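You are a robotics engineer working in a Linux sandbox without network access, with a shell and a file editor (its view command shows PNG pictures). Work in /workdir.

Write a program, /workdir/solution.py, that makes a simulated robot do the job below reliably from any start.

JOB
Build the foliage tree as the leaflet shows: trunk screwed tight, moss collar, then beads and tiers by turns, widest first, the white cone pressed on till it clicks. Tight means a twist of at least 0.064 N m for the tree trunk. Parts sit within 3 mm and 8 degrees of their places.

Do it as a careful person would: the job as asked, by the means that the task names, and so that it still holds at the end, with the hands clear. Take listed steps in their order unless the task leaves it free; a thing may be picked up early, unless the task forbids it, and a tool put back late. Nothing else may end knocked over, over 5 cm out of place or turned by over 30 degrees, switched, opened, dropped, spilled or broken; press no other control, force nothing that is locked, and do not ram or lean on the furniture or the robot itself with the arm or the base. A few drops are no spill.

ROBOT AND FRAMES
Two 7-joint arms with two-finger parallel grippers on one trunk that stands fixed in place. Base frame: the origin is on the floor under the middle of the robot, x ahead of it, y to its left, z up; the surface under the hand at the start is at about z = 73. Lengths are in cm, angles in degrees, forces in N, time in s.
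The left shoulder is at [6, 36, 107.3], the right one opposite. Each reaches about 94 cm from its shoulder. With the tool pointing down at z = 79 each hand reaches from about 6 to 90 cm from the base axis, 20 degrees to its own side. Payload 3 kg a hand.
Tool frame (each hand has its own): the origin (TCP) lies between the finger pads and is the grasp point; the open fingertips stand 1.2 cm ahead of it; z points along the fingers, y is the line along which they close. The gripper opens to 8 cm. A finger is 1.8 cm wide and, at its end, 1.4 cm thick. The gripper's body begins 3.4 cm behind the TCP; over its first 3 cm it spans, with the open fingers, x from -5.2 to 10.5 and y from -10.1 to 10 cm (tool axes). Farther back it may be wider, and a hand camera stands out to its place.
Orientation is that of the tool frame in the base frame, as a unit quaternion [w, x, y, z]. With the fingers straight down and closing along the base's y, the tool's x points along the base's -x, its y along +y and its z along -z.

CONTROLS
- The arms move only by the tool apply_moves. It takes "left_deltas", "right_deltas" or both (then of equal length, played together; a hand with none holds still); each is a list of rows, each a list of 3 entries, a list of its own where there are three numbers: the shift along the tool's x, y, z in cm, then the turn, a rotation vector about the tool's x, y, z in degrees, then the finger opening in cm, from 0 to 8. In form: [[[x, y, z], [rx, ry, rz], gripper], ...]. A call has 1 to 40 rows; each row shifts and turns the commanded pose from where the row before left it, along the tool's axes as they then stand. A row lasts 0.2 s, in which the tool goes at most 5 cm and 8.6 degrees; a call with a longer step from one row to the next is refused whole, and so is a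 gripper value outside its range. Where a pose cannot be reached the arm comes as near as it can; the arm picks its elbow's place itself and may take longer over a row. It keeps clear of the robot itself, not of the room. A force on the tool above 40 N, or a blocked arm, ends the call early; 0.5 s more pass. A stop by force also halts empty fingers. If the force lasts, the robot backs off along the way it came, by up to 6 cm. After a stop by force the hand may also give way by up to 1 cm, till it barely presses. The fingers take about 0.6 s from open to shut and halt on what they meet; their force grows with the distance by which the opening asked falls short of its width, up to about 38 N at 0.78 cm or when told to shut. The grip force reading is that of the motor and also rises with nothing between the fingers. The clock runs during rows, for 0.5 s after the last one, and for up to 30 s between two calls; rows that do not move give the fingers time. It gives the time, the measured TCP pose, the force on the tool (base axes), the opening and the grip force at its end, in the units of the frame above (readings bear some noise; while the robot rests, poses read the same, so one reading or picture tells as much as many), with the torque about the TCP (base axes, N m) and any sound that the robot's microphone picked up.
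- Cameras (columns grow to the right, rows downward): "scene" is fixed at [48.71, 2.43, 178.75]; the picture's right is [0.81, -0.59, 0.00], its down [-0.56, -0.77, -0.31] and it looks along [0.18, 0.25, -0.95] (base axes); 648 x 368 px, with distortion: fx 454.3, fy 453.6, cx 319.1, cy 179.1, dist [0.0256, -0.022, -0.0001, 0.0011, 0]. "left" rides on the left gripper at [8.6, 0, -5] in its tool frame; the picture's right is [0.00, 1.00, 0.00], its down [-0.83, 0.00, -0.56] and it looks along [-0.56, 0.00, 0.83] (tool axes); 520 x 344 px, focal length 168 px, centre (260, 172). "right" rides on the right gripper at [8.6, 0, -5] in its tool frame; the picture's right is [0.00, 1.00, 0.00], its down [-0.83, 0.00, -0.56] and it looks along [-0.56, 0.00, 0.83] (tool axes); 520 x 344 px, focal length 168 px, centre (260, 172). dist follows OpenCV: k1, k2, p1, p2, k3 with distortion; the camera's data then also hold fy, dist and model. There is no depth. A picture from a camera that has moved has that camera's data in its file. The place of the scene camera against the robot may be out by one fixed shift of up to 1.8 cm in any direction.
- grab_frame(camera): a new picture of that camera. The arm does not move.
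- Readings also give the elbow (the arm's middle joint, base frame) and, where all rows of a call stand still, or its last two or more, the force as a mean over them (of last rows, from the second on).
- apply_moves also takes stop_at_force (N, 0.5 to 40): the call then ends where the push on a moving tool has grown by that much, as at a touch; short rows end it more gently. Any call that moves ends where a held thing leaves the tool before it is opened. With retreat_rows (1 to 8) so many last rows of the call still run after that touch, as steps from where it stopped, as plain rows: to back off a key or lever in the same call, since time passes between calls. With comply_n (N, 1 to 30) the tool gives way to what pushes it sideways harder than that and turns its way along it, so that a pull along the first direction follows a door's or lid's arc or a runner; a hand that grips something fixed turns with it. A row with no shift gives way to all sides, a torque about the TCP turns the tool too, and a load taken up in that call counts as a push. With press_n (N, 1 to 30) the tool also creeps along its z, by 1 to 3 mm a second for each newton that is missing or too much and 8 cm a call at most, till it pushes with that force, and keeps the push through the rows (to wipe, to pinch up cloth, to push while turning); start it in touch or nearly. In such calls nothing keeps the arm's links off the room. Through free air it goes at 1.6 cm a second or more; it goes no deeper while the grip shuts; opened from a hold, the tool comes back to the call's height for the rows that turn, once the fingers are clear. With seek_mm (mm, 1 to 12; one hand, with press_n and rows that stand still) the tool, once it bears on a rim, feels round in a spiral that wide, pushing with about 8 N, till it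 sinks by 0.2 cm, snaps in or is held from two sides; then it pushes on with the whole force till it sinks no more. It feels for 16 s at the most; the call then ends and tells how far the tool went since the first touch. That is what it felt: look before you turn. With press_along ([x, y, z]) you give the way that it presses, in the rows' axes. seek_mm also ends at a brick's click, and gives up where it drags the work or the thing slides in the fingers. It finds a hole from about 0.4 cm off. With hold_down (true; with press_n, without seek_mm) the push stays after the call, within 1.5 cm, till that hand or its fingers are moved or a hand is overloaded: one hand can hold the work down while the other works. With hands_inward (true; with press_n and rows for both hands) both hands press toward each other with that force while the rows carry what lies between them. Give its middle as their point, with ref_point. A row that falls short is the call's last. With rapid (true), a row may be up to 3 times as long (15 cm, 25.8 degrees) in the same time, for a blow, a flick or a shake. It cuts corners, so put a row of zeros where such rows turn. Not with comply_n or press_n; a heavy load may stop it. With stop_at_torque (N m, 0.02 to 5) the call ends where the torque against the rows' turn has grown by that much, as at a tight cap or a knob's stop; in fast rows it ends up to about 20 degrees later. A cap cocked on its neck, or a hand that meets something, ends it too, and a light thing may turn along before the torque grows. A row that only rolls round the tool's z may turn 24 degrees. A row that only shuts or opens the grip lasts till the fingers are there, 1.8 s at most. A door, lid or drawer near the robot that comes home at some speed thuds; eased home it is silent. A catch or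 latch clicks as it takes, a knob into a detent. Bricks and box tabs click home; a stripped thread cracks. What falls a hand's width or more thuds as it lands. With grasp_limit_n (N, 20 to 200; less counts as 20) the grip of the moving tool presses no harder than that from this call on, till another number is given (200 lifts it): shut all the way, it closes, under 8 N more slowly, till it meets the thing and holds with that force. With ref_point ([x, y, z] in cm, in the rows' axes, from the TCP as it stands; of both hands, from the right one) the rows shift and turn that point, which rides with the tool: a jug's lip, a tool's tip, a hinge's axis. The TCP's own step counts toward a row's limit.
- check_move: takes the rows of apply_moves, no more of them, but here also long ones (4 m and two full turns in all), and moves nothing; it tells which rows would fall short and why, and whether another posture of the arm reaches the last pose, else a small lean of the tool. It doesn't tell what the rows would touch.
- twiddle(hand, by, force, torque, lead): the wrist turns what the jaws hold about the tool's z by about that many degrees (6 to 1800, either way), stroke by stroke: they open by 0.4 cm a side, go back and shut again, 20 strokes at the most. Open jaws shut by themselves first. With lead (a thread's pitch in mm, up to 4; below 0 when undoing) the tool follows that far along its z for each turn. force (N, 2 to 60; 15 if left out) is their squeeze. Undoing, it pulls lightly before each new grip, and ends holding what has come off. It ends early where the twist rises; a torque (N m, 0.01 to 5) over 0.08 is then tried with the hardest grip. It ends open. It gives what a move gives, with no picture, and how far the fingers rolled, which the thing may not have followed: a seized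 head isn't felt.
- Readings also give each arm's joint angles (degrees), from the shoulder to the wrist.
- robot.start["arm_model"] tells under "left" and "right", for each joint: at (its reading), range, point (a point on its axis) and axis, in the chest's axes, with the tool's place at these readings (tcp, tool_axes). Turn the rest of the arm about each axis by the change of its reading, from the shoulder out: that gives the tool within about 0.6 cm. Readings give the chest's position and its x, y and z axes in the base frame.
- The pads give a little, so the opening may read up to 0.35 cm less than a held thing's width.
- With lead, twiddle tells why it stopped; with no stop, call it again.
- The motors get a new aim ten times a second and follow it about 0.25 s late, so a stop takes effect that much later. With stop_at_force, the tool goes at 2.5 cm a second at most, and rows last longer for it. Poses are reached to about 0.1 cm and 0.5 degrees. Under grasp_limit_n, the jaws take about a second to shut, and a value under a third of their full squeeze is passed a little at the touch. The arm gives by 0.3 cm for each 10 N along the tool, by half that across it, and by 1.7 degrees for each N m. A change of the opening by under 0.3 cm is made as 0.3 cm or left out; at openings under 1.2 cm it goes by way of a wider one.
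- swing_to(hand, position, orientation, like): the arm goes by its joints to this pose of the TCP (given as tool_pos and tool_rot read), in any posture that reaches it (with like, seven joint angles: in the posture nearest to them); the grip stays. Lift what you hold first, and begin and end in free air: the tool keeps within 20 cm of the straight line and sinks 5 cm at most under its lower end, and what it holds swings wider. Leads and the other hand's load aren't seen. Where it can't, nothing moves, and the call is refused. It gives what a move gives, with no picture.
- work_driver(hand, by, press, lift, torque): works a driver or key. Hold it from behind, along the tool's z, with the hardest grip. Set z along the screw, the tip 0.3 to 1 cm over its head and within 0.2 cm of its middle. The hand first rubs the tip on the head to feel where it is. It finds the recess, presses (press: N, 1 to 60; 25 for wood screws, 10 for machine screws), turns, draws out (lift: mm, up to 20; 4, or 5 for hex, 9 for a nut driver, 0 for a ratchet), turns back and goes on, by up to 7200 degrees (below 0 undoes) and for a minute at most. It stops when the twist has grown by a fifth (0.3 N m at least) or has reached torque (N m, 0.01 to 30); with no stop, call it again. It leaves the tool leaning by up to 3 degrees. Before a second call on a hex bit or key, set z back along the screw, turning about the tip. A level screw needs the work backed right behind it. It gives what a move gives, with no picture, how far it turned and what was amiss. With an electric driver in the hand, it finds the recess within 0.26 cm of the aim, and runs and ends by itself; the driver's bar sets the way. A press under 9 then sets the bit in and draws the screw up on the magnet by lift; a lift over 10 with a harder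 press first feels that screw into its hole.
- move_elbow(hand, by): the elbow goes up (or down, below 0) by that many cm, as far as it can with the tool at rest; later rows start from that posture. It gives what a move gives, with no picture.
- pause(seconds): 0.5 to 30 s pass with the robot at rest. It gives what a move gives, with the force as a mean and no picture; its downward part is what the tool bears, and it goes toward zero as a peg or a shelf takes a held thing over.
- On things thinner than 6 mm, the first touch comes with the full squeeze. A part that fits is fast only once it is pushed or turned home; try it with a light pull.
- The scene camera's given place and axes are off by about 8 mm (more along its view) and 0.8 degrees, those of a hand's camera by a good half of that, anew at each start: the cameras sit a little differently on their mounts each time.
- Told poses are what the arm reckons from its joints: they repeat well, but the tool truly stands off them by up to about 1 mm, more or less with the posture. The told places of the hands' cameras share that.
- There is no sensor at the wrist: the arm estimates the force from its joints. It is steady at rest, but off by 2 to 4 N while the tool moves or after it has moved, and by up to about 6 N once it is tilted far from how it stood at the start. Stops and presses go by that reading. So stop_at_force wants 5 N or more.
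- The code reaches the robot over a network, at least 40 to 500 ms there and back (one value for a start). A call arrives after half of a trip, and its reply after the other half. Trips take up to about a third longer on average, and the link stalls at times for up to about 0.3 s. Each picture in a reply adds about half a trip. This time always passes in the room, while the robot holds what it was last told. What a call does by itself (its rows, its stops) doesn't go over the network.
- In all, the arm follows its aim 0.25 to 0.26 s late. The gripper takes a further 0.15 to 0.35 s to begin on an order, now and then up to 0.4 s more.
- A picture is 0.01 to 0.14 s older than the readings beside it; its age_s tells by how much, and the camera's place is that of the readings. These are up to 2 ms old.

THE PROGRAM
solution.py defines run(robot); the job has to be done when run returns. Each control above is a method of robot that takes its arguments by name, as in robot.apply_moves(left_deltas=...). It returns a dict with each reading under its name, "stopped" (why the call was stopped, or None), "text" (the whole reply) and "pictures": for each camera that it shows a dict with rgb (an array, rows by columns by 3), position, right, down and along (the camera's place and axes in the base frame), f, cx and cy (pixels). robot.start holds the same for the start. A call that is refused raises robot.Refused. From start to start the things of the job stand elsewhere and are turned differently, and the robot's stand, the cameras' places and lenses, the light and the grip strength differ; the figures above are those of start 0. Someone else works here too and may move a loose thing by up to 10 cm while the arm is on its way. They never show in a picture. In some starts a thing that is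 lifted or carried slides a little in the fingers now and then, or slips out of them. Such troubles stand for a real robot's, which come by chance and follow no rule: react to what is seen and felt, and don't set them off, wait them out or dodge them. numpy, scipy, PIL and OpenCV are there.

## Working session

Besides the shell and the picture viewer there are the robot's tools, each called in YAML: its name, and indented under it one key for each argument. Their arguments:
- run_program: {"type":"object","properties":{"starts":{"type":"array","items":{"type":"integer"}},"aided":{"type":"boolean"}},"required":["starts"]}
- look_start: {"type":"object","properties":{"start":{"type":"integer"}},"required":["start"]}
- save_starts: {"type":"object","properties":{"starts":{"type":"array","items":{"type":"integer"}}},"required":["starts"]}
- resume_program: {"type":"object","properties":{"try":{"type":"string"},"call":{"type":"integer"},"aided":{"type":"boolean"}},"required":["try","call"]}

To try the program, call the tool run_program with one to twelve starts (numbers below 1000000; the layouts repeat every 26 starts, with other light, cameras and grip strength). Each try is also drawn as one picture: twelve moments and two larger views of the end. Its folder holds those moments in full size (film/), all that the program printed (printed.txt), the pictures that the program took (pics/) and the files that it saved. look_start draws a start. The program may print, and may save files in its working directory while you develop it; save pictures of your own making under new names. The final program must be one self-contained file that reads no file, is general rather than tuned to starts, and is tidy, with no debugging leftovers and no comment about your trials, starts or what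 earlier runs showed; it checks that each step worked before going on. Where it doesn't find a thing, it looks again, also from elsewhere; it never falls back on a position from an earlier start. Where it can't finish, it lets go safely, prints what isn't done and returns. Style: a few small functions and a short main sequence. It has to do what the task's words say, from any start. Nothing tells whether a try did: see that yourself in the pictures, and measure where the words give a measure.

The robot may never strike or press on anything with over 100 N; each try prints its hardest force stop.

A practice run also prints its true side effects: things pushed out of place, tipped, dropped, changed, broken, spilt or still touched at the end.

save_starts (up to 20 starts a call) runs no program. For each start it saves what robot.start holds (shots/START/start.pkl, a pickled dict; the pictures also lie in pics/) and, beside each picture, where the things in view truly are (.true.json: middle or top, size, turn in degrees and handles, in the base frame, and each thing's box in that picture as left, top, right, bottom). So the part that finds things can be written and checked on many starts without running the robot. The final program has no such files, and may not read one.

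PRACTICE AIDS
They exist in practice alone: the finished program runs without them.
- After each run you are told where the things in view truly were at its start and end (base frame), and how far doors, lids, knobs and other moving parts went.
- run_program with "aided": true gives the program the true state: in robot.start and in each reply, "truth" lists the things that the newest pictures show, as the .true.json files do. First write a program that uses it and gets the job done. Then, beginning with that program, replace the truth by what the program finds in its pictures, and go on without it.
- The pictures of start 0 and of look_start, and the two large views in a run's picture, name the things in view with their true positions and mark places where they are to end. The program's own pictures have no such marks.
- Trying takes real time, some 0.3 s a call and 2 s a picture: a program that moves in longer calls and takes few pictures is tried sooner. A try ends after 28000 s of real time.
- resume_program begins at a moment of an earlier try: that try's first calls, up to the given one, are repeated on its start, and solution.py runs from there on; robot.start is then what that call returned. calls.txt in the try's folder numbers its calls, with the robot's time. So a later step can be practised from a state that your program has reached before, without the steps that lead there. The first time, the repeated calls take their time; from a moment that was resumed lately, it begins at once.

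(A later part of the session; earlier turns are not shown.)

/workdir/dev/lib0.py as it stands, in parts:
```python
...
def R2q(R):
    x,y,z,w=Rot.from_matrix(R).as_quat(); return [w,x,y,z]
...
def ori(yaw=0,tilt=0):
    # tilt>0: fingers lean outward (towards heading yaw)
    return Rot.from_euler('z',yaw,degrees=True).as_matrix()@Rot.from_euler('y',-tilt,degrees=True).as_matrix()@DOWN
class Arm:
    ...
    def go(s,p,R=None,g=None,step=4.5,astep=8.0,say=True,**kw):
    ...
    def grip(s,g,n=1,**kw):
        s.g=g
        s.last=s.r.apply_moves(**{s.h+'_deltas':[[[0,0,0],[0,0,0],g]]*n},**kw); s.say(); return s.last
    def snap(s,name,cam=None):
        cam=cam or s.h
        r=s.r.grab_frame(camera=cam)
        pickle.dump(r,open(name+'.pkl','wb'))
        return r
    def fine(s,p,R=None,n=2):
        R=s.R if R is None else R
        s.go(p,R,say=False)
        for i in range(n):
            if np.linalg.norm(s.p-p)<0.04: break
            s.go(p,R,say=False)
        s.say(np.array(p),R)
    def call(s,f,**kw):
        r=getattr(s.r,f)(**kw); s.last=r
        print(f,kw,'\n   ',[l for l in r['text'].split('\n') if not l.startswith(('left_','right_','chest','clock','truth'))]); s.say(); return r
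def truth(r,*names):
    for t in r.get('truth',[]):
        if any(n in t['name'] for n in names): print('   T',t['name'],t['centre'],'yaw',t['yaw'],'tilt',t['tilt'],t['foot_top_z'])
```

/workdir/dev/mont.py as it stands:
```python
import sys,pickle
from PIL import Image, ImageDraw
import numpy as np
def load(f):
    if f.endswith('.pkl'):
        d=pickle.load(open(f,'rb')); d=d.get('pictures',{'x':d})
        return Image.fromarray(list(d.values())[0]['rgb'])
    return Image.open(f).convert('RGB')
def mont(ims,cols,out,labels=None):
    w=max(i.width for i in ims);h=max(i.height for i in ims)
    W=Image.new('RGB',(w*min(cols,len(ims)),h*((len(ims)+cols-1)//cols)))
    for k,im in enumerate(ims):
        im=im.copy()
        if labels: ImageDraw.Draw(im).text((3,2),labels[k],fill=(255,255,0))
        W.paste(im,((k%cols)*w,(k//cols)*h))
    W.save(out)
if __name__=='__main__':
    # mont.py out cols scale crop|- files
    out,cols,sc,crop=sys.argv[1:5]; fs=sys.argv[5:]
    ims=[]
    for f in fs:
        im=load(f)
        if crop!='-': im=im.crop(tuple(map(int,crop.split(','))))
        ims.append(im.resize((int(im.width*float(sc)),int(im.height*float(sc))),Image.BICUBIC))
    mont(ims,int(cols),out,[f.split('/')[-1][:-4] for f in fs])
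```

View /workdir/pics/v.png

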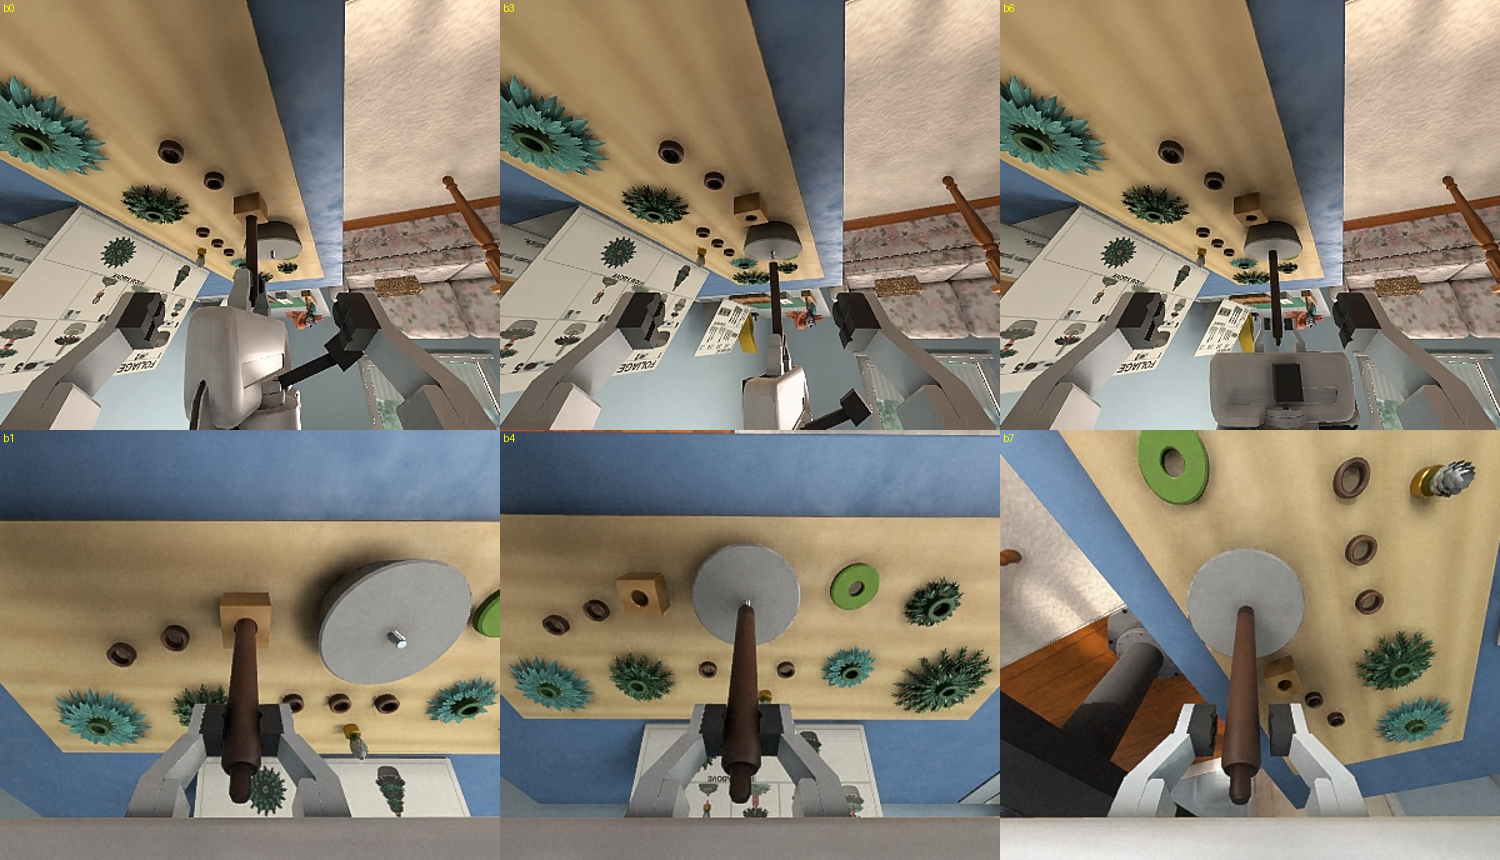

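```bash
cd /workdir; cat > dev/e3.py <<'EOF'
def run(robot):
    L=Arm(robot,'left'); Rr=Arm(robot,'right')
    L.go(L.p+[0,0,7],g=4)
    L.go([67.7,27.5,99],ori())
    def put(name,c,top,tilt,g,yaw=0,dz=0.7,tz=90.6):
        R=ori(yaw,tilt)
        L.go([c[0],c[1],99],R,g=g,say=False)
        L.go([c[0],c[1],top+4],R,say=False)
        z=top-dz+1.2*np.cos(np.radians(tilt))+0.9*np.sin(np.radians(tilt))
        L.fine([c[0],c[1],top+2.5],R)
        L.go([c[0],c[1],z],R,step=0.5,stop_at_force=6)
        r=L.grip(0,grasp_limit_n=20); L.snap('c_'+name+'0')
        L.go([c[0],c[1],99],R,say=False)
        R=ori(0,tilt)
        L.go([67.7,27.5,98],R,say=False)
        L.fine([67.7,27.5,96.5],R); r=L.snap('c_'+name+'1')
        for t in r['truth']:
            if t['centre'][2]>90: print('   T',t)
        L.go([67.7,27.5,tz+0.6*np.sin(np.radians(tilt))*3],R,step=0.5,stop_at_force=6); L.snap('c_'+name+'2')
        L.call('apply_moves',left_deltas=[[[0,0,0],[0,0,0],min(8,L.last['left_finger_gap']+1.2)]]*3)
        L.g=min(8,L.last['left_finger_gap'])
        r=L.snap('c_'+name+'3')
        for t in r['truth']:
            if abs(t['centre'][0]-67.7)+abs(t['centre'][1]-27.5)<2: print('   T',t['name'],t['centre'],t['tilt'],t['foot_top_z'])
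        L.go([67.7,27.5,99],R,say=False)
    put('moss',[67.2,40],75.1,0,7.5,dz=0.85)
    put('bead1',[70.2,9],75.3,0,4.5,dz=1.0,yaw=-30)
    put('widest',[82.7,58],76.4,10,5,yaw=16)
    put('bead2',[79.7,33.3],75.3,5,4.5,dz=1.0,yaw=20)
    put('narrow',[79.7,42.7],75.8,5,5,yaw=5)
    Rr.snap('c_side')
EOF
cat dev/lib0.py dev/e3.py > solution.py
```

```text
(no output)
```

resume_program:
  try: "005_start1"
  call: 23
  aided: true

```text
start 1: the program ran to its end; ended at 226 s after 92 calls; force stops 1, the hardest at 40 N; side effects: none; picture: runs/006_start1/film.png
truly, at the start (base frame, cm): moss collar middle [67.2, 40.0, 74.6], turned -90.0 degrees; spacer bead middle [79.7, 33.3, 74.7], turned -90.0 degrees; widest tier middle [82.7, 58.0, 75.2], turned -90.0 degrees; spacer bead middle [79.6, 27.5, 74.7], turned -90.0 degrees; wide tier middle [83.7, -3.5, 74.9], turned -90.0 degrees; spacer bead middle [79.7, 21.7, 74.7], turned -90.0 degrees; middle tier middle [81.7, 11.3, 75.2], turned -90.0 degrees; spacer bead middle [70.2, 9.0, 74.7], turned -90.0 degrees; narrow tier middle [79.7, 42.7, 74.9], turned -90.0 degrees; spacer bead middle [72.3, 3.0, 74.7], turned -90.0 degrees; narrowest tier middle [69.2, 50.0, 75.2], turned -90.0 degrees; tree trunk middle [67.7, 16.0, 81.7], turned -90.0 degrees; white cone topper middle [85.4, 30.5, 76.2], turned -90.0 degrees; concrete tree base middle [67.7, 27.5, 76.8], turned -90.0 degrees
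truly, at the end (base frame, cm): moss collar middle [67.6, 27.5, 78.6], turned -97.0 degrees; spacer bead middle [79.7, 33.3, 74.7], turned -90.0 degrees; widest tier middle [67.7, 27.5, 80.5], turned -106.0 degrees; spacer bead middle [79.7, 27.5, 74.7], turned -90.0 degrees; wide tier middle [83.7, -3.5, 74.9], turned -90.0 degrees; spacer bead middle [79.7, 21.7, 74.7], turned -90.0 degrees; middle tier middle [81.7, 11.3, 75.2], turned -90.0 degrees; narrow tier middle [67.7, 27.5, 82.2], turned -94.0 degrees; spacer bead middle [72.3, 3.0, 74.7], turned -90.0 degrees; narrowest tier middle [69.2, 50.0, 75.2], turned -90.0 degrees; tree trunk middle [67.7, 27.5, 85.7], turned -80.0 degrees; white cone topper middle [85.4, 30.5, 76.2], turned -90.0 degrees; concrete tree base middle [67.7, 27.5, 76.8], turned -90.0 degrees; tree board middle [76.2, 27.5, 75.0], turned -90.0 degrees; tree leaflet middle [104.3, 28.9, 86.3], turned -90.0 degrees
], 1.2], [[0, 0, 0], [0, 0, 0], 1.2], [[0, 0, 0], [0, 0, 0], 1.2]]} 
    ["left joints allow a turn about the tool's z of: [250.0, -110.0]", 'hardest press of base, trunk or arm so far: 55 N', 'stops so far: 4, the hardest at 40 N']
t=199.4 left p=[67.68 27.52 94.54]  F=[-0.1, 0.2, -0.4] M=[0.13, 0.06, -0.01] gap=1.21 gf=0.1 q=[-13.5, 20.3, 22.5, 113.8, -12.1, 43.1, 16.1] stop=None
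   T moss collar [67.6, 27.5, 78.6] 0 [78.1, 79.1]
   T widest tier [67.7, 27.5, 80.5] 0 [79.4, 81.7]
   T spacer bead [67.7, 27.5, 79.7] 0 [79.1, 80.3]
   T tree trunk [67.7, 27.5, 85.7] 0 [78.1, 93.3]
   T concrete tree base [67.7, 27.5, 76.8] 0 [74.1, 79.5]
t=207.6 left p=[79.73 42.65 78.36] err [ 0.03 -0.05  0.06] [-0.   -0.39 -0.16] F=[-1.7, 0.4, -0.3] M=[0.08, -0.14, -0.01] gap=5.0 gf=0.0 q=[-15.5, 54.6, 13.0, 81.0, -15.8, 40.7, 8.4] stop=None
t=209.2 left p=[79.74 42.69 76.42] err [ 0.04 -0.01  0.05] [-0.01  0.06  0.18] F=[-1.1, 0.4, -1.4] M=[0.03, -0.17, 0.1] gap=5.0 gf=0.1 q=[-15.1, 57.1, 12.7, 79.3, -16.0, 40.4, 8.0] stop=None
t=211.6 left p=[79.75 42.71 76.43]  F=[0.2, 0.6, 0.1] M=[0.14, 0.02, 0.0] gap=2.74 gf=17.1 q=[-15.1, 57.2, 12.6, 79.0, -15.9, 40.8, 7.9] stop=None
t=217.8 left p=[67.71 27.48 96.5 ] err [ 0.01 -0.02  0.  ] [ 0.35 -0.16  0.1 ] F=[-0.2, 2.0, -1.5] M=[-0.08, 0.04, -0.06] gap=2.74 gf=16.7 q=[-13.5, 18.4, 22.6, 113.4, -10.5, 44.8, 14.8] stop=None
   T {'name': 'narrow tier', 'centre': [67.7, 27.4, 95.1], 'size': [8.6, 8.6, 1.7], 'yaw': -94.0, 'tilt': 2, 'foot_top_z': [94.1, 96.1]}
t=221.3 left p=[67.67 27.47 90.69] err [-0.03 -0.03 -0.07] [-0.12 -0.04 -0.22] F=[-2.3, 2.0, -0.9] M=[-0.13, -0.14, 0.15] gap=2.74 gf=17.1 q=[-11.5, 24.0, 20.2, 114.8, -14.3, 38.4, 17.8] stop=None
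apply_moves {'left_deltas': [[[0, 0, 0], [0, 0, 0], 3.9400000000000004], [[0, 0, 0], [0, 0, 0], 3.9400000000000004], [[0, 0, 0], [0, 0, 0], 3.9400000000000004]]} 
    ["left joints allow a turn about the tool's z of: [250.0, -110.0]", 'hardest press of base, trunk or arm so far: 55 N', 'stops so far: 4, the hardest at 40 N']
t=223.3 left p=[67.67 27.47 90.66]  F=[-2.5, 1.6, -0.8] M=[-0.09, -0.16, 0.13] gap=3.92 gf=0.1 q=[-11.5, 24.0, 20.2, 114.8, -14.3, 38.3, 17.8] stop=None
   T moss collar [67.6, 27.5, 78.6] 0 [78.1, 79.1]
   T widest tier [67.7, 27.5, 80.5] 0 [79.4, 81.7]
   T spacer bead [67.7, 27.5, 79.7] 0 [79.1, 80.3]
   T narrow tier [67.7, 27.5, 82.2] 0 [81.4, 83.1]
   T tree trunk [67.7, 27.5, 85.7] 0 [78.1, 93.3]
   T concrete tree base [67.7, 27.5, 76.8] 0 [74.1, 79.5]
```

```bash
cd /workdir; sed -e 's/ M=\[[^]]*\]//; s/ q=\[[^]]*\]//' runs/006_start1/printed.txt | grep -v '^apply_moves' | cut -c1-230 | head -62;  python3 dev/mont.py pics/v.png 4 1.5 130,110,390,320 runs/006_start1/c_{moss,bead1,widest,bead2}{0,1,3}.pkl
```

```text
t=96.4 left p=[67.7  27.5  97.73] err [0.04 0.02 0.01] [0. 0. 0.] F=[-2.6, -0.7, -2.3] gap=3.94 gf=0.1 stop=None
t=100.2 left p=[67.66 27.47 98.94] err [-0.04 -0.03 -0.06] [0.34 0.11 0.  ] F=[-1.7, 1.2, -1.8] gap=3.94 gf=0.1 stop=None
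t=105.5 left p=[67.23 40.01 77.59] err [ 0.03  0.01 -0.01] [0.46 0.11 0.23] F=[-0.2, 0.0, -0.9] gap=7.54 gf=0.1 stop=None
t=107.3 left p=[67.19 40.05 75.49] err [-0.01  0.05  0.04] [-0.34  0.   -0.34] F=[-1.4, 1.0, -0.2] gap=7.54 gf=0.0 stop=None
t=110.1 left p=[67.17 40.06 75.49]  F=[-1.4, 0.9, -0.2] gap=5.35 gf=16.8 stop=None
t=115.0 left p=[67.72 27.48 96.52] err [ 0.02 -0.02  0.02] [-0.34 -0.23  0.  ] F=[-0.4, -0.8, -2.7] gap=5.29 gf=15.3 stop=None
   T {'name': 'moss collar', 'centre': [67.7, 27.4, 95.6], 'size': [5.4, 5.4, 1.0], 'yaw': -98.0, 'tilt': 0, 'foot_top_z': [95.1, 96.1]}
t=118.7 left p=[67.72 27.46 90.69] err [ 0.02 -0.04  0.09] [-0.11  0.11 -0.11] F=[-0.8, -0.8, -0.3] gap=5.29 gf=15.1 stop=None
    ["left joints allow a turn about the tool's z of: [250.0, -140.0]", 'heard: thud']
t=120.9 left p=[67.72 27.46 90.69]  F=[-0.7, -1.0, -0.2] gap=6.5 gf=0.0 stop=None
   T moss collar [67.7, 27.5, 78.6] 0 [78.1, 79.1]
   T tree trunk [67.7, 27.5, 85.7] 0 [78.1, 93.3]
   T concrete tree base [67.7, 27.5, 76.8] 0 [74.1, 79.5]
t=131.4 left p=[70.23  9.02 77.86] err [0.03 0.02 0.06] [ 0.36  0.02 -0.09] F=[-1.1, 0.4, -1.1] gap=4.48 gf=0.1 stop=None
t=133.2 left p=[70.18  9.01 75.5 ] err [-0.02  0.01  0.  ] [-0.11  0.03  0.38] F=[-2.5, 0.3, -0.8] gap=4.48 gf=0.1 stop=None
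t=135.7 left p=[70.19  9.03 75.51]  F=[-2.5, 0.1, -1.2] gap=2.38 gf=16.9 stop=None
t=142.6 left p=[67.73 27.46 96.53] err [ 0.03 -0.04  0.03] [0.23 0.   0.  ] F=[-0.6, -0.3, -1.9] gap=2.38 gf=16.6 stop=None
   T {'name': 'spacer bead', 'centre': [67.8, 27.5, 95.7], 'size': [2.6, 2.6, 1.2], 'yaw': -66.0, 'tilt': 0, 'foot_top_z': [95.1, 96.3]}
t=145.3 left p=[67.71 27.51 93.34] err [0.01 0.01 2.74] [0.23 0.   0.  ] F=[0.8, 2.9, -0.9] gap=2.38 gf=17.1 stop=stopped in row 8 (left hand): the force on the tool changed by as much as was asked; the commanded pose now lies on 
    ["left joints allow a turn about the tool's z of: [250.0, -110.0]", 'heard: thud', 'stops so far: 1, the hardest at 40 N']
t=147.5 left p=[67.72 27.5  93.35]  F=[1.2, 1.4, -0.7] gap=3.56 gf=0.1 stop=None
   T moss collar [67.7, 27.5, 78.6] 0 [78.1, 79.1]
   T spacer bead [67.7, 27.5, 79.7] 0 [79.1, 80.3]
   T tree trunk [67.7, 27.5, 85.7] 0 [78.1, 93.3]
   T concrete tree base [67.7, 27.5, 76.8] 0 [74.1, 79.5]
t=157.0 left p=[82.72 58.01 78.92] err [0.02 0.01 0.02] [ 0.14 -0.29 -0.4 ] F=[-1.7, 1.2, -1.7] gap=4.97 gf=0.0 stop=None
t=159.4 left p=[82.68 58.04 77.13] err [-0.02  0.04  0.09] [-0.09  0.02  0.2 ] F=[0.2, 0.0, 1.6] gap=4.97 gf=0.0 stop=None
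t=162.0 left p=[82.67 58.   77.09]  F=[0.1, 0.2, 2.1] gap=2.61 gf=16.5 stop=None
t=170.2 left p=[67.66 27.47 96.55] err [-0.04 -0.03  0.05] [-0.01 -0.1  -0.11] F=[-1.6, 0.0, -1.0] gap=2.59 gf=15.8 stop=None
   T {'name': 'widest tier', 'centre': [67.7, 27.5, 94.7], 'size': [15.0, 15.0, 2.3], 'yaw': -106.0, 'tilt': 0, 'foot_top_z': [93.5, 95.9]}
t=173.7 left p=[67.67 27.49 90.95] err [-0.03 -0.01  0.04] [0.02 0.36 0.23] F=[0.4, -0.3, -1.5] gap=2.59 gf=15.9 stop=None
    ["left joints allow a turn about the tool's z of: [250.0, -150.0]", 'stops so far: 1, the hardest at 40 N']
t=175.8 left p=[67.67 27.48 90.94]  F=[0.4, -0.2, -1.3] gap=3.8 gf=0.0 stop=None
   T moss collar [67.7, 27.5, 78.6] 0 [78.1, 79.1]
   T widest tier [67.7, 27.5, 80.5] 0 [79.4, 81.7]
   T spacer bead [67.7, 27.5, 79.7] 0 [79.1, 80.3]
   T tree trunk [67.7, 27.5, 85.7] 0 [78.1, 93.3]
   T concrete tree base [67.7, 27.5, 76.8] 0 [74.1, 79.5]
t=184.2 left p=[80.27 33.21 78.94] err [ 0.57 -0.09  1.14] [ 0.45 -0.86  0.04] F=[-0.3, 0.3, -0.3] gap=4.48 gf=0.1 stop=stopped in row 1 (left hand): the arm was blocked (forearm on something outside); the commanded pose is now th
t=185.7 left p=[80.64 33.19 78.97] err [ 0.94 -0.11  3.4 ] [ 0.88 -1.36 -0.11] F=[-1.3, -0.3, -2.8] gap=4.48 gf=0.0 stop=stopped in row 4 (left hand): the arm was blocked (forearm on something outside); the commanded pose is now t
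t=187.9 left p=[80.61 33.16 78.94]  F=[-1.2, -1.2, -1.0] gap=0.0 gf=3.7 stop=None
t=195.0 left p=[67.68 27.5  96.52] err [-0.02  0.    0.02] [ 0.1   0.19 -0.23] F=[-0.3, 0.0, -1.8] gap=0.0 gf=3.4 stop=None
t=197.4 left p=[67.68 27.52 94.55] err [-0.02  0.02  3.79] [ 0.1   0.19 -0.23] F=[-0.4, 0.1, -0.1] gap=0.0 gf=3.0 stop=stopped in row 6 (left hand): the force on the tool changed by as much as was asked; the commanded pose now lie
    ["left joints allow a turn about the tool's z of: [250.0, -110.0]", 'hardest press of base, trunk or arm so far: 55 N', 'stops so far: 4, the hardest at 40 N']
t=199.4 left p=[67.68 27.52 94.54]  F=[-0.1, 0.2, -0.4] gap=1.21 gf=0.1 stop=None
   T moss collar [67.6, 27.5, 78.6] 0 [78.1, 79.1]
   T widest tier [67.7, 27.5, 80.5] 0 [79.4, 81.7]
   T spacer bead [67.7, 27.5, 79.7] 0 [79.1, 80.3]
   T tree trunk [67.7, 27.5, 85.7] 0 [78.1, 93.3]
   T concrete tree base [67.7, 27.5, 76.8] 0 [74.1, 79.5]
t=207.6 left p=[79.73 42.65 78.36] err [ 0.03 -0.05  0.06] [-0.   -0.39 -0.16] F=[-1.7, 0.4, -0.3] gap=5.0 gf=0.0 stop=None
t=209.2 left p=[79.74 42.69 76.42] err [ 0.04 -0.01  0.05] [-0.01  0.06  0.18] F=[-1.1, 0.4, -1.4] gap=5.0 gf=0.1 stop=None
t=211.6 left p=[79.75 42.71 76.43]  F=[0.2, 0.6, 0.1] gap=2.74 gf=17.1 stop=None
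t=217.8 left p=[67.71 27.48 96.5 ] err [ 0.01 -0.02  0.  ] [ 0.35 -0.16  0.1 ] F=[-0.2, 2.0, -1.5] gap=2.74 gf=16.7 stop=None
   T {'name': 'narrow tier', 'centre': [67.7, 27.4, 95.1], 'size': [8.6, 8.6, 1.7], 'yaw': -94.0, 'tilt': 2, 'foot_top_z': [94.1, 96.1]}
t=221.3 left p=[67.67 27.47 90.69] err [-0.03 -0.03 -0.07] [-0.12 -0.04 -0.22] F=[-2.3, 2.0, -0.9] gap=2.74 gf=17.1 stop=None
    ["left joints allow a turn about the tool's z of: [250.0, -110.0]", 'hardest press of base, trunk or arm so far: 55 N', 'stops so far: 4, the hardest at 40 N']
t=223.3 left p=[67.67 27.47 90.66]  F=[-2.5, 1.6, -0.8] gap=3.92 gf=0.1 stop=None
   T moss collar [67.6, 27.5, 78.6] 0 [78.1, 79.1]
   T widest tier [67.7, 27.5, 80.5] 0 [79.4, 81.7]
   T spacer bead [67.7, 27.5, 79.7] 0 [79.1, 80.3]
   T narrow tier [67.7, 27.5, 82.2] 0 [81.4, 83.1]
```

View /workdir/pics/v.png

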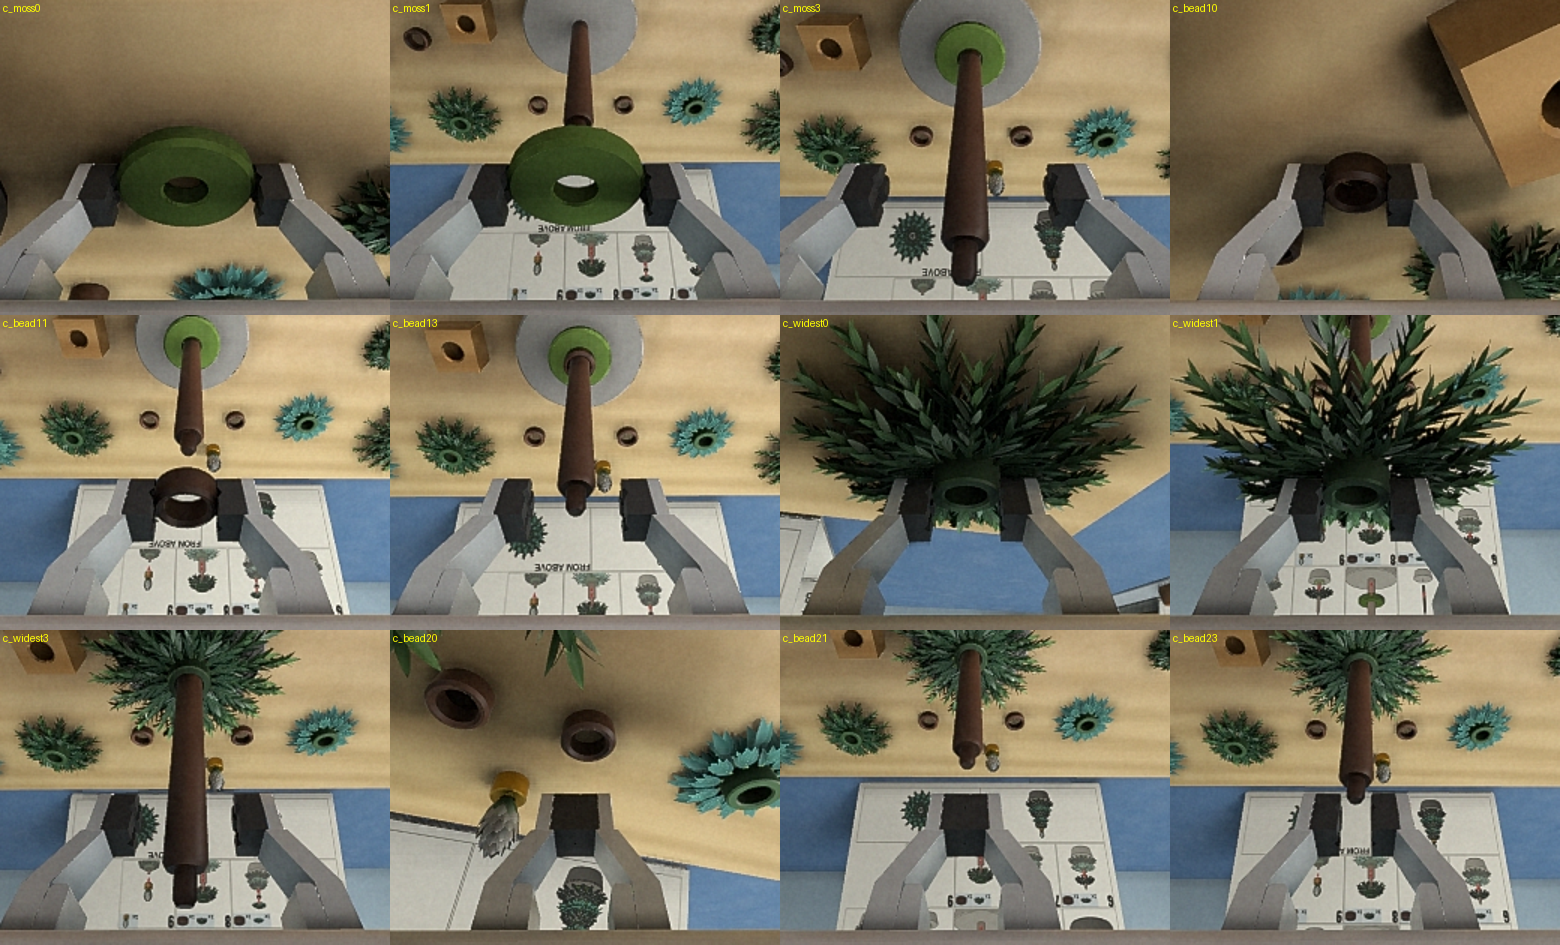

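```bash
cd /workdir; cat > dev/kin.py <<'EOF'
import numpy as np, pickle, cv2
from scipy.spatial.transform import Rotation as Rot
np.set_printoptions(precision=2, suppress=True, linewidth=200)
def fk(m,q,chest):
    pts=np.array(m['point'])+chest; ax=np.array(m['axis']); ax/=np.linalg.norm(ax,axis=1)[:,None]
    R=np.eye(3); t=np.zeros(3); P=[];A=[]
    for i in range(7):
        P.append(R@pts[i]+t); A.append(R@ax[i])
        Ri=Rot.from_rotvec(ax[i]*np.radians(q[i]-m['at'][i])).as_matrix()
        t=t+R@(pts[i]-Ri@pts[i]); R=R@Ri
    return np.array(P),np.array(A),R@(np.array(m['tcp'])+chest)+t,R@np.array(m['tool_axes']).T
def proj(cam,X):
    X=np.atleast_2d(X)-cam['position']; x=X@cam['right'];y=X@cam['down'];z=X@cam['along']
    x=x/z;y=y/z
    if 'dist' in cam:
        k1,k2,p1,p2,k3=cam['dist']; r2=x*x+y*y; s=1+k1*r2+k2*r2**2+k3*r2**3
        x,y=x*s+2*p1*x*y+p2*(r2+2*x*x),y*s+p1*(r2+2*y*y)+2*p2*x*y
    return np.c_[cam['f']*x+cam['cx'],cam.get('fy',cam['f'])*y+cam['cy']],z
def spheres(m,q,chest):
    P,A,p,R=fk(m,q,chest)
    W=P[4]; f=A[4]*np.sign(A[4]@(W-P[3])); s=A[5]; z=R[:,2]
    out=[]
    for a,b,r in [(0,0,5.5),(0,4,5.5),(0,7.5,5.5),(-5,9.5,3),(-9,9,3),(-13,8.5,3),(-18,5,5),(-22,0,6),(-28,0,6),(-34,0,6)]:
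        out.append([*(W+a*f+b*s),r])
    for zz,r in [(-24.5,4.8),(-20.7,5),(-16,4.8),(-12.5,4.6)]:
        out.append([*(p+zz*z),r])
    for y in [-7.5,-4,0,4,7.5]:
        out.append([*(p+R@[0,y,-6.4]),3])
    out.append([*(p+R@[8.6,0,-5.5]),2])
    return np.array(out)
if __name__=='__main__':
    import sys; sys.path.insert(0,'dev')
    from mont import mont
    from PIL import Image
    ims=[]
    for s in [0,1,3,4,9,10]:
        d=pickle.load(open(f'shots/{s}/start.pkl','rb')); cam=d['pictures']['scene']; im=cam['rgb'].copy()
        for h in ['left','right']:
            S=spheres(d['arm_model'][h],d[h+'_joint angles'],np.array(d['chest position']))
            uv,z=proj(cam,S[:,:3])
            for (u,v),zz,r in zip(uv,z,S[:,3]):
                if zz>5 and abs(u)<2000 and abs(v)<2000: cv2.circle(im,(int(u),int(v)),int(cam['f']*r/zz),(255,0,0),1)
        ims.append(Image.fromarray(im))
    mont(ims,2,'pics/v.png')
EOF
python3 dev/kin.py
```

```text
(no output)
```

View /workdir/pics/v.png

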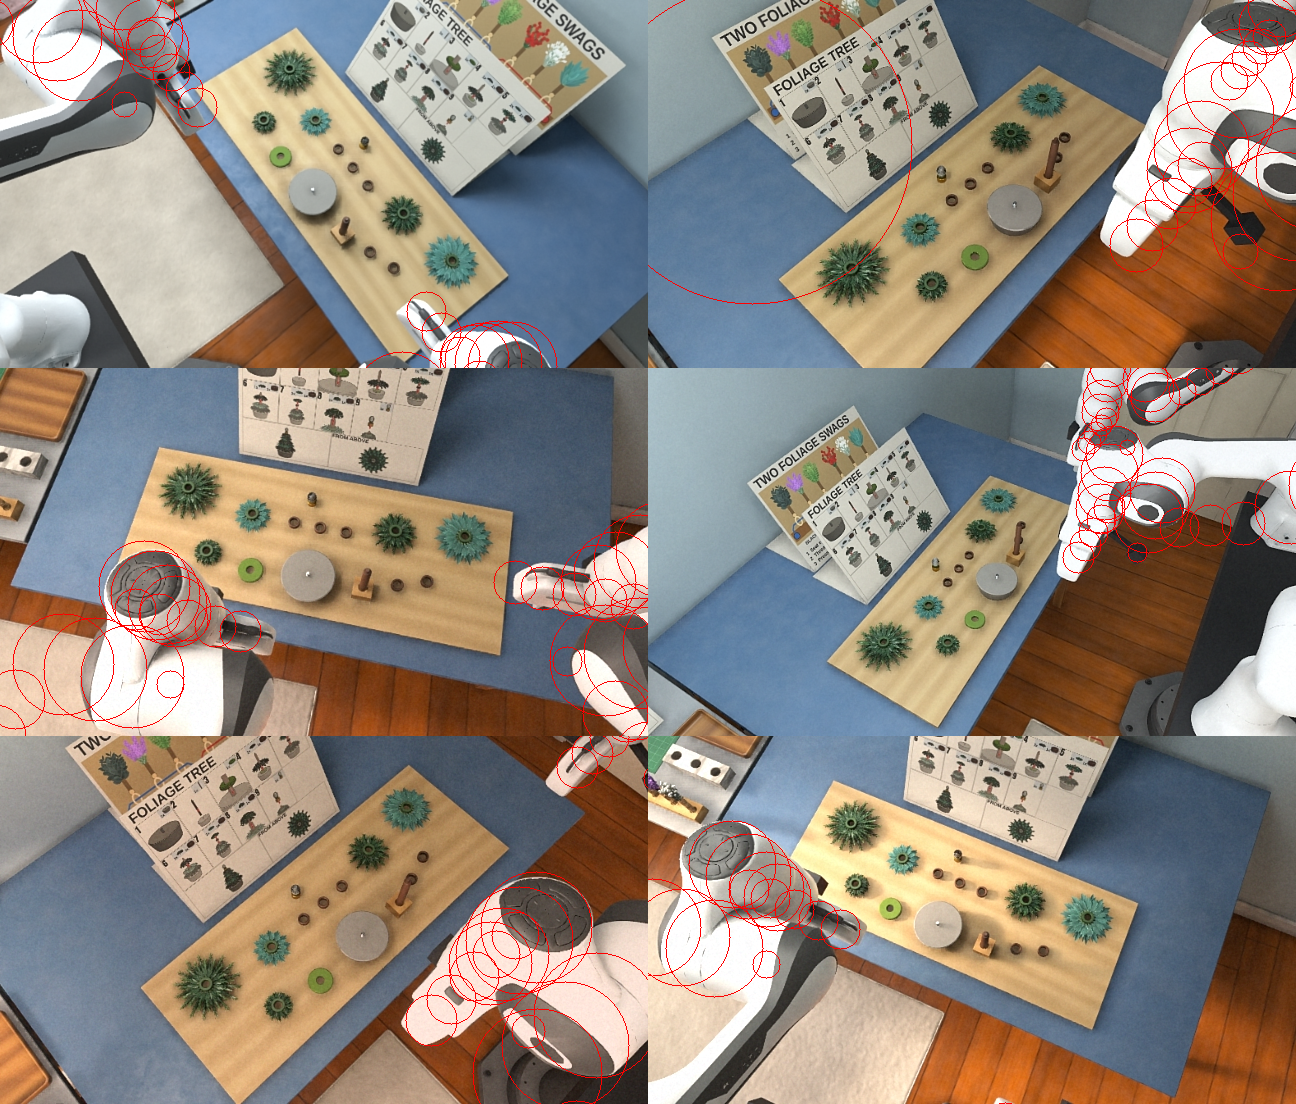

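```bash
cd /workdir; sed -i 's/s=A\[5\]; z=/s=-A[5]; z=/' dev/kin.py; python3 - <<'EOF'
import re
s=open('/workdir/dev/lib0.py').read()
s=s.replace("""        pickle.dump(r,open(name+'.pkl','wb'))""","""        r['state']={k:v for k,v in s.last.items() if k not in('pictures','truth')}
        pickle.dump(r,open(name+'.pkl','wb'))""")
open('/workdir/dev/lib0.py','w').write(s)
EOF
cat > dev/e4.py <<'EOF'
def run(robot):
    L=Arm(robot,'left'); Rr=Arm(robot,'right')
    Rr.go([50,-12,100],ori(60,10))
    Rr.go([55,-5,100],ori(90,50))
    L.last=Rr.last
    L.go([62,25,100],ori(),g=8); L.snap('d0','right'); L.snap('d0s','scene')
    L.go([62,18,100],ori(),g=3); L.snap('d1','right')
    L.go([62,25,100],ori(),g=3)
    L.go([62,25,100],ori(90),g=3); L.snap('d2','right')
    L.call('swing_to',hand='left',position=[62,25,100],orientation=R2q(ori(-90)))
    L.snap('d3','right')
    L.call('move_elbow',hand='left',by=-8); L.snap('d4s','scene')
    L.go([62,25,92],ori(-90));
    L.go([72,25,100],ori(-90));
    L.call('move_elbow',hand='left',by=20); L.snap('d5s','scene')
    L.call('swing_to',hand='left',position=[75,40,100],orientation=R2q(ori(180,-30)),like=[-10,30,-10,90,10,20,-180])
    L.snap('d6s','scene')
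    L.call('swing_to',hand='left',position=[75,40,97],orientation=R2q(ori(180,-30)),like=L.last['left_joint angles'])
    L.call('swing_to',hand='left',position=[75,40,97],orientation=R2q(ori(180,-30)),like=[20,40,-50,90,40,20,-180])
    L.go([75,40,85]); L.snap('d7')
    L.go([75,40,100])
    L.call('swing_to',hand='left',position=[70,40,100],orientation=R2q(ori(0)),like=[0,20,0,100,0,50,0])
    # push on the trunk stand and the base to see whether they are loose
    L.go([67.7,27.5,100],ori(),g=0)
    L.go([59,27.5,100]);L.go([59,27.5,78]);L.go([63,27.5,78],step=0.3,stop_at_force=10); truth(L.snap('d8'),'base','board')
    L.go([59,27.5,78]);L.go([59,27.5,100])
EOF
cat dev/lib0.py dev/e4.py > solution.py
```

```text
(no output)
```

run_program:
  starts: [4]
  aided: true

```text
start 4: the program ran to its end; ended at 47 s after 33 calls; force stops 0; side effects: none; picture: runs/007_start4/film.png
truly, at the start (base frame, cm): moss collar middle [67.2, 40.0, 74.6], turned -90.0 degrees; spacer bead middle [79.7, 33.3, 74.7], turned -90.0 degrees; widest tier middle [82.7, 58.0, 75.2], turned -90.0 degrees; spacer bead middle [79.6, 27.5, 74.7], turned -90.0 degrees; wide tier middle [83.7, -3.5, 74.9], turned -90.0 degrees; spacer bead middle [79.7, 21.7, 74.7], turned -90.0 degrees; middle tier middle [81.7, 11.3, 75.2], turned -90.0 degrees; spacer bead middle [70.2, 9.0, 74.7], turned -90.0 degrees; narrow tier middle [79.7, 42.7, 74.9], turned -90.0 degrees; spacer bead middle [72.3, 3.0, 74.7], turned -90.0 degrees; narrowest tier middle [69.2, 50.0, 75.2], turned -90.0 degrees; tree trunk middle [67.7, 16.0, 81.7], turned -90.0 degrees; white cone topper middle [85.4, 30.5, 76.2], turned -90.0 degrees; concrete tree base middle [67.7, 27.5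, 76.8], turned -90.0 degrees; tree board middle [76.2, 27.5, 75.0], turned -90.0 degrees
truly, at the end (base frame, cm): moss collar middle [67.2, 40.0, 74.6], turned -90.0 degrees; spacer bead middle [79.7, 33.3, 74.7], turned -90.0 degrees; widest tier middle [82.7, 58.0, 75.2], turned -90.0 degrees; spacer bead middle [79.6, 27.5, 74.7], turned -90.0 degrees; wide tier middle [83.7, -3.5, 74.9], turned -90.0 degrees; spacer bead middle [79.7, 21.7, 74.7], turned -90.0 degrees; middle tier middle [81.7, 11.3, 75.2], turned -90.0 degrees; spacer bead middle [70.2, 9.0, 74.7], turned -90.0 degrees; narrow tier middle [79.7, 42.7, 74.9], turned -90.0 degrees; spacer bead middle [72.3, 3.0, 74.7], turned -90.0 degrees; narrowest tier middle [69.2, 50.0, 75.2], turned -90.0 degrees; tree trunk middle [67.7, 16.0, 81.7], turned -90.0 degrees; white cone topper middle [85.4, 30.5, 76.2], turned -90.0 degrees; concrete tree base middle [67.9, 27.5, 76.8], turned -90.0 degrees; tree board middle [76.2, 27.5, 75.0], turned -90.0 degrees
 40, 97], 'orientation': [np.float64(1.584809575715882e-17), np.float64(0.9659258262890682), np.float64(-5.914589856893348e-17), np.float64(0.2588190451025207)], 'like': [20, 40, -50, 90, 40, 20, -180]} 
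    []
t=30.2 left p=[75.01 40.03 97.03]  F=[-0.6, -0.1, -1.6] M=[0.02, -0.06, -0.14] gap=3.0 gf=0.1 q=[13.2, 22.8, -15.6, 115.2, 24.5, 14.0, -201.8] stop=None
t=31.4 left p=[75.04 39.99 85.02] err [ 0.04 -0.01  0.02] [0.11 0.   0.03] F=[0.1, 1.2, -1.4] M=[-0.21, 0.08, -0.18] gap=3.0 gf=0.1 q=[-4.9, 36.0, 2.5, 114.5, 7.1, -0.3, -190.2] stop=None
t=32.9 left p=[74.9  40.01 99.96] err [-0.1   0.01 -0.04] [-0.08 -0.14 -0.14] F=[0.6, 0.9, -2.1] M=[-0.29, 0.12, -0.12] gap=3.0 gf=0.1 q=[-5.2, 18.7, 2.0, 115.8, 3.4, 15.9, -186.3] stop=None
swing_to {'hand': 'left', 'position': [70, 40, 100], 'orientation': [np.float64(0.0), np.float64(0.0), np.float64(1.0), np.float64(0.0)], 'like': [0, 20, 0, 100, 0, 50, 0]} 
    []
t=38.0 left p=[70.02 39.98 99.99]  F=[-1.8, -0.8, -0.1] M=[0.0, -0.05, -0.03] gap=3.0 gf=0.2 q=[-1.9, 19.6, -1.9, 102.8, 0.8, 57.2, -4.2] stop=None
t=39.2 left p=[67.65 27.52 99.99] err [-0.05  0.02 -0.01] [-0.23  0.34 -0.11] F=[0.8, 1.7, -1.3] M=[-0.29, 0.16, 0.13] gap=0.0 gf=31.0 q=[6.2, 16.8, 1.8, 106.9, -0.8, 56.7, 8.5] stop=None
t=40.1 left p=[ 59.03  27.55 100.  ] err [0.03 0.05 0.  ] [ 0.23 -0.11  0.  ] F=[2.9, -1.9, -0.9] M=[0.2, 0.28, -0.01] gap=0.0 gf=31.3 q=[6.6, 2.9, 2.5, 126.0, -0.2, 51.3, 9.3] stop=None
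t=41.7 left p=[59.   27.43 78.06] err [ 0.   -0.07  0.06] [-0.    0.23  0.11] F=[0.3, -1.5, 1.1] M=[-0.01, 0.11, 0.02] gap=0.0 gf=30.7 q=[7.2, 28.9, 1.7, 128.2, -2.0, 23.3, 10.6] stop=None
t=44.4 left p=[61.15 27.56 78.01] err [-1.85  0.06  0.01] [ 0.   -0.   -0.11] F=[-0.8, -1.5, 0.7] M=[0.25, -0.01, 0.05] gap=0.0 gf=31.8 q=[6.8, 31.2, 1.7, 123.8, -1.9, 25.4, 10.1] stop=stopped in row 10 (left hand): the force on the tool changed by as much as was asked; the commanded pose now lies on the row's line, as far along as the tool got
   T concrete tree base [67.9, 27.5, 76.8] yaw -90.0 tilt 0 [74.1, 79.5]
   T tree board [76.2, 27.5, 75.0] yaw -90.0 tilt 0 [73.0, 77.1]
t=45.3 left p=[59.09 27.4  78.  ] err [ 0.09 -0.1   0.  ] [-0.   -0.11  0.11] F=[1.3, 0.2, 0.5] M=[0.06, 0.17, -0.01] gap=0.0 gf=31.6 q=[7.3, 29.0, 1.7, 128.1, -2.0, 23.2, 10.6] stop=None
t=46.9 left p=[ 58.9   27.62 100.01] err [-0.1   0.12  0.01] [ 0.   -0.   -0.11] F=[-0.4, 0.1, -1.3] M=[0.0, -0.07, -0.04] gap=0.0 gf=31.2 q=[6.4, 2.8, 2.6, 126.1, -0.1, 51.4, 9.2] stop=None
```

```bash
cd /workdir; grep '^t=' runs/007_start4/printed.txt | sed -e 's/ M=\[[^]]*\]//; s/ F=\[[^]]*\]//' | cut -c1-190 | head -14; grep -A1 move_elbow runs/007_start4/printed.txt; cat > dev/ov.py <<'EOF'
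import sys; sys.path.insert(0,'dev')
from kin import *
from mont import mont
from PIL import Image
m=pickle.load(open('shots/4/start.pkl','rb'))
ims=[]
for n in ['d0','d1','d2','d3','d4s','d5s']:
    d=pickle.load(open(f'runs/007_start4/{n}.pkl','rb')); cam=list(d['pictures'].values())[0]; im=cam['rgb'].copy()
    S=spheres(m['arm_model']['left'],d['state']['left_joint angles'],np.array(m['chest position']))
    uv,z=proj(cam,S[:,:3])
    for (u,v),zz,r in zip(uv,z,S[:,3]):
        if zz>5 and abs(u)<2000 and abs(v)<2000: cv2.circle(im,(int(u),int(v)),int(cam['f']*r/zz),(255,0,0),1)
    if 's' not in n: im=im[::-1,::-1]
    ims.append(Image.fromarray(im))
mont(ims,2,'pics/v.png')
EOF
python3 dev/ov.py
```

```text
t=2.4 right p=[ 49.94 -11.99  99.98] err [-0.06  0.01 -0.02] [-0.16 -0.04  0.14] gap=8.0 gf=0.0 q=[23.3, -6.1, 4.3, 139.5, 9.6, 38.6, -39.4] stop=None
t=4.3 right p=[ 55.05  -4.94 100.09] err [0.05 0.06 0.09] [ 0.08  0.06 -0.4 ] gap=8.0 gf=0.1 q=[24.1, 6.7, -0.6, 127.9, 71.0, 47.9, -119.0] stop=None
t=6.2 left p=[61.95 24.95 99.96] err [-0.05 -0.05 -0.04] [-0.11  0.23  0.  ] gap=8.0 gf=0.0 q=[6.0, 8.4, 5.3, 118.9, -1.0, 53.0, 11.9] stop=None
t=7.9 left p=[62.06 18.05 99.99] err [ 0.06  0.05 -0.01] [ 0.    0.11 -0.11] gap=3.0 gf=0.0 q=[10.2, 11.3, 7.9, 115.0, -1.9, 53.9, 19.2] stop=None
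t=9.0 left p=[ 61.99  25.02 100.07] err [-0.01  0.02  0.07] [ 0.46 -0.34  0.  ] gap=3.0 gf=0.1 q=[5.8, 8.1, 5.3, 119.3, -0.4, 52.3, 11.3] stop=None
t=12.0 left p=[61.99 25.02 99.91] err [-0.01  0.02 -0.09] [-0.16 -0.32 -0.  ] gap=3.0 gf=0.1 q=[11.6, 8.4, -0.5, 118.9, -0.3, 52.9, 101.4] stop=None
t=17.1 left p=[61.94 24.95 99.99]  gap=3.0 gf=0.0 q=[-4.6, 8.7, 16.2, 118.8, -3.0, 53.2, -76.5] stop=None
t=19.6 left p=[ 62.05  25.01 100.02]  gap=3.0 gf=0.1 q=[-62.6, 45.7, 86.0, 115.5, -49.7, 69.7, -46.2] stop=None
t=20.9 left p=[61.91 24.99 91.98] err [-0.09 -0.01 -0.02] [ 0.24 -0.08  0.16] gap=3.0 gf=0.0 q=[-57.8, 49.2, 76.5, 118.1, -55.9, 62.5, -43.5] stop=None
t=22.1 left p=[71.99 25.02 99.99] err [-0.01  0.02 -0.01] [ 0.24 -0.08 -0.4 ] gap=3.0 gf=0.2 q=[-43.8, 52.1, 73.6, 91.5, -50.9, 76.4, -52.5] stop=None
t=24.2 left p=[72.01 25.05 99.99]  gap=3.0 gf=0.0 q=[-2.1, 25.3, 13.5, 94.9, -6.5, 60.6, -76.3] stop=None
t=27.6 left p=[ 75.01  39.97 100.  ]  gap=3.0 gf=0.1 q=[-12.8, 19.0, 9.6, 115.7, -2.7, 15.6, -182.3] stop=None
t=28.6 left p=[75.   39.98 97.05]  gap=3.0 gf=0.1 q=[-12.5, 22.0, 9.1, 116.3, -3.8, 12.1, -181.5] stop=None
t=30.2 left p=[75.01 40.03 97.03]  gap=3.0 gf=0.1 q=[13.2, 22.8, -15.6, 115.2, 24.5, 14.0, -201.8] stop=None
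move_elbow {'hand': 'left', 'by': -8} 
    []
--
move_elbow {'hand': 'left', 'by': 20} 
    ['left hand out of reach, approached as far as the arm can: row 1']
```

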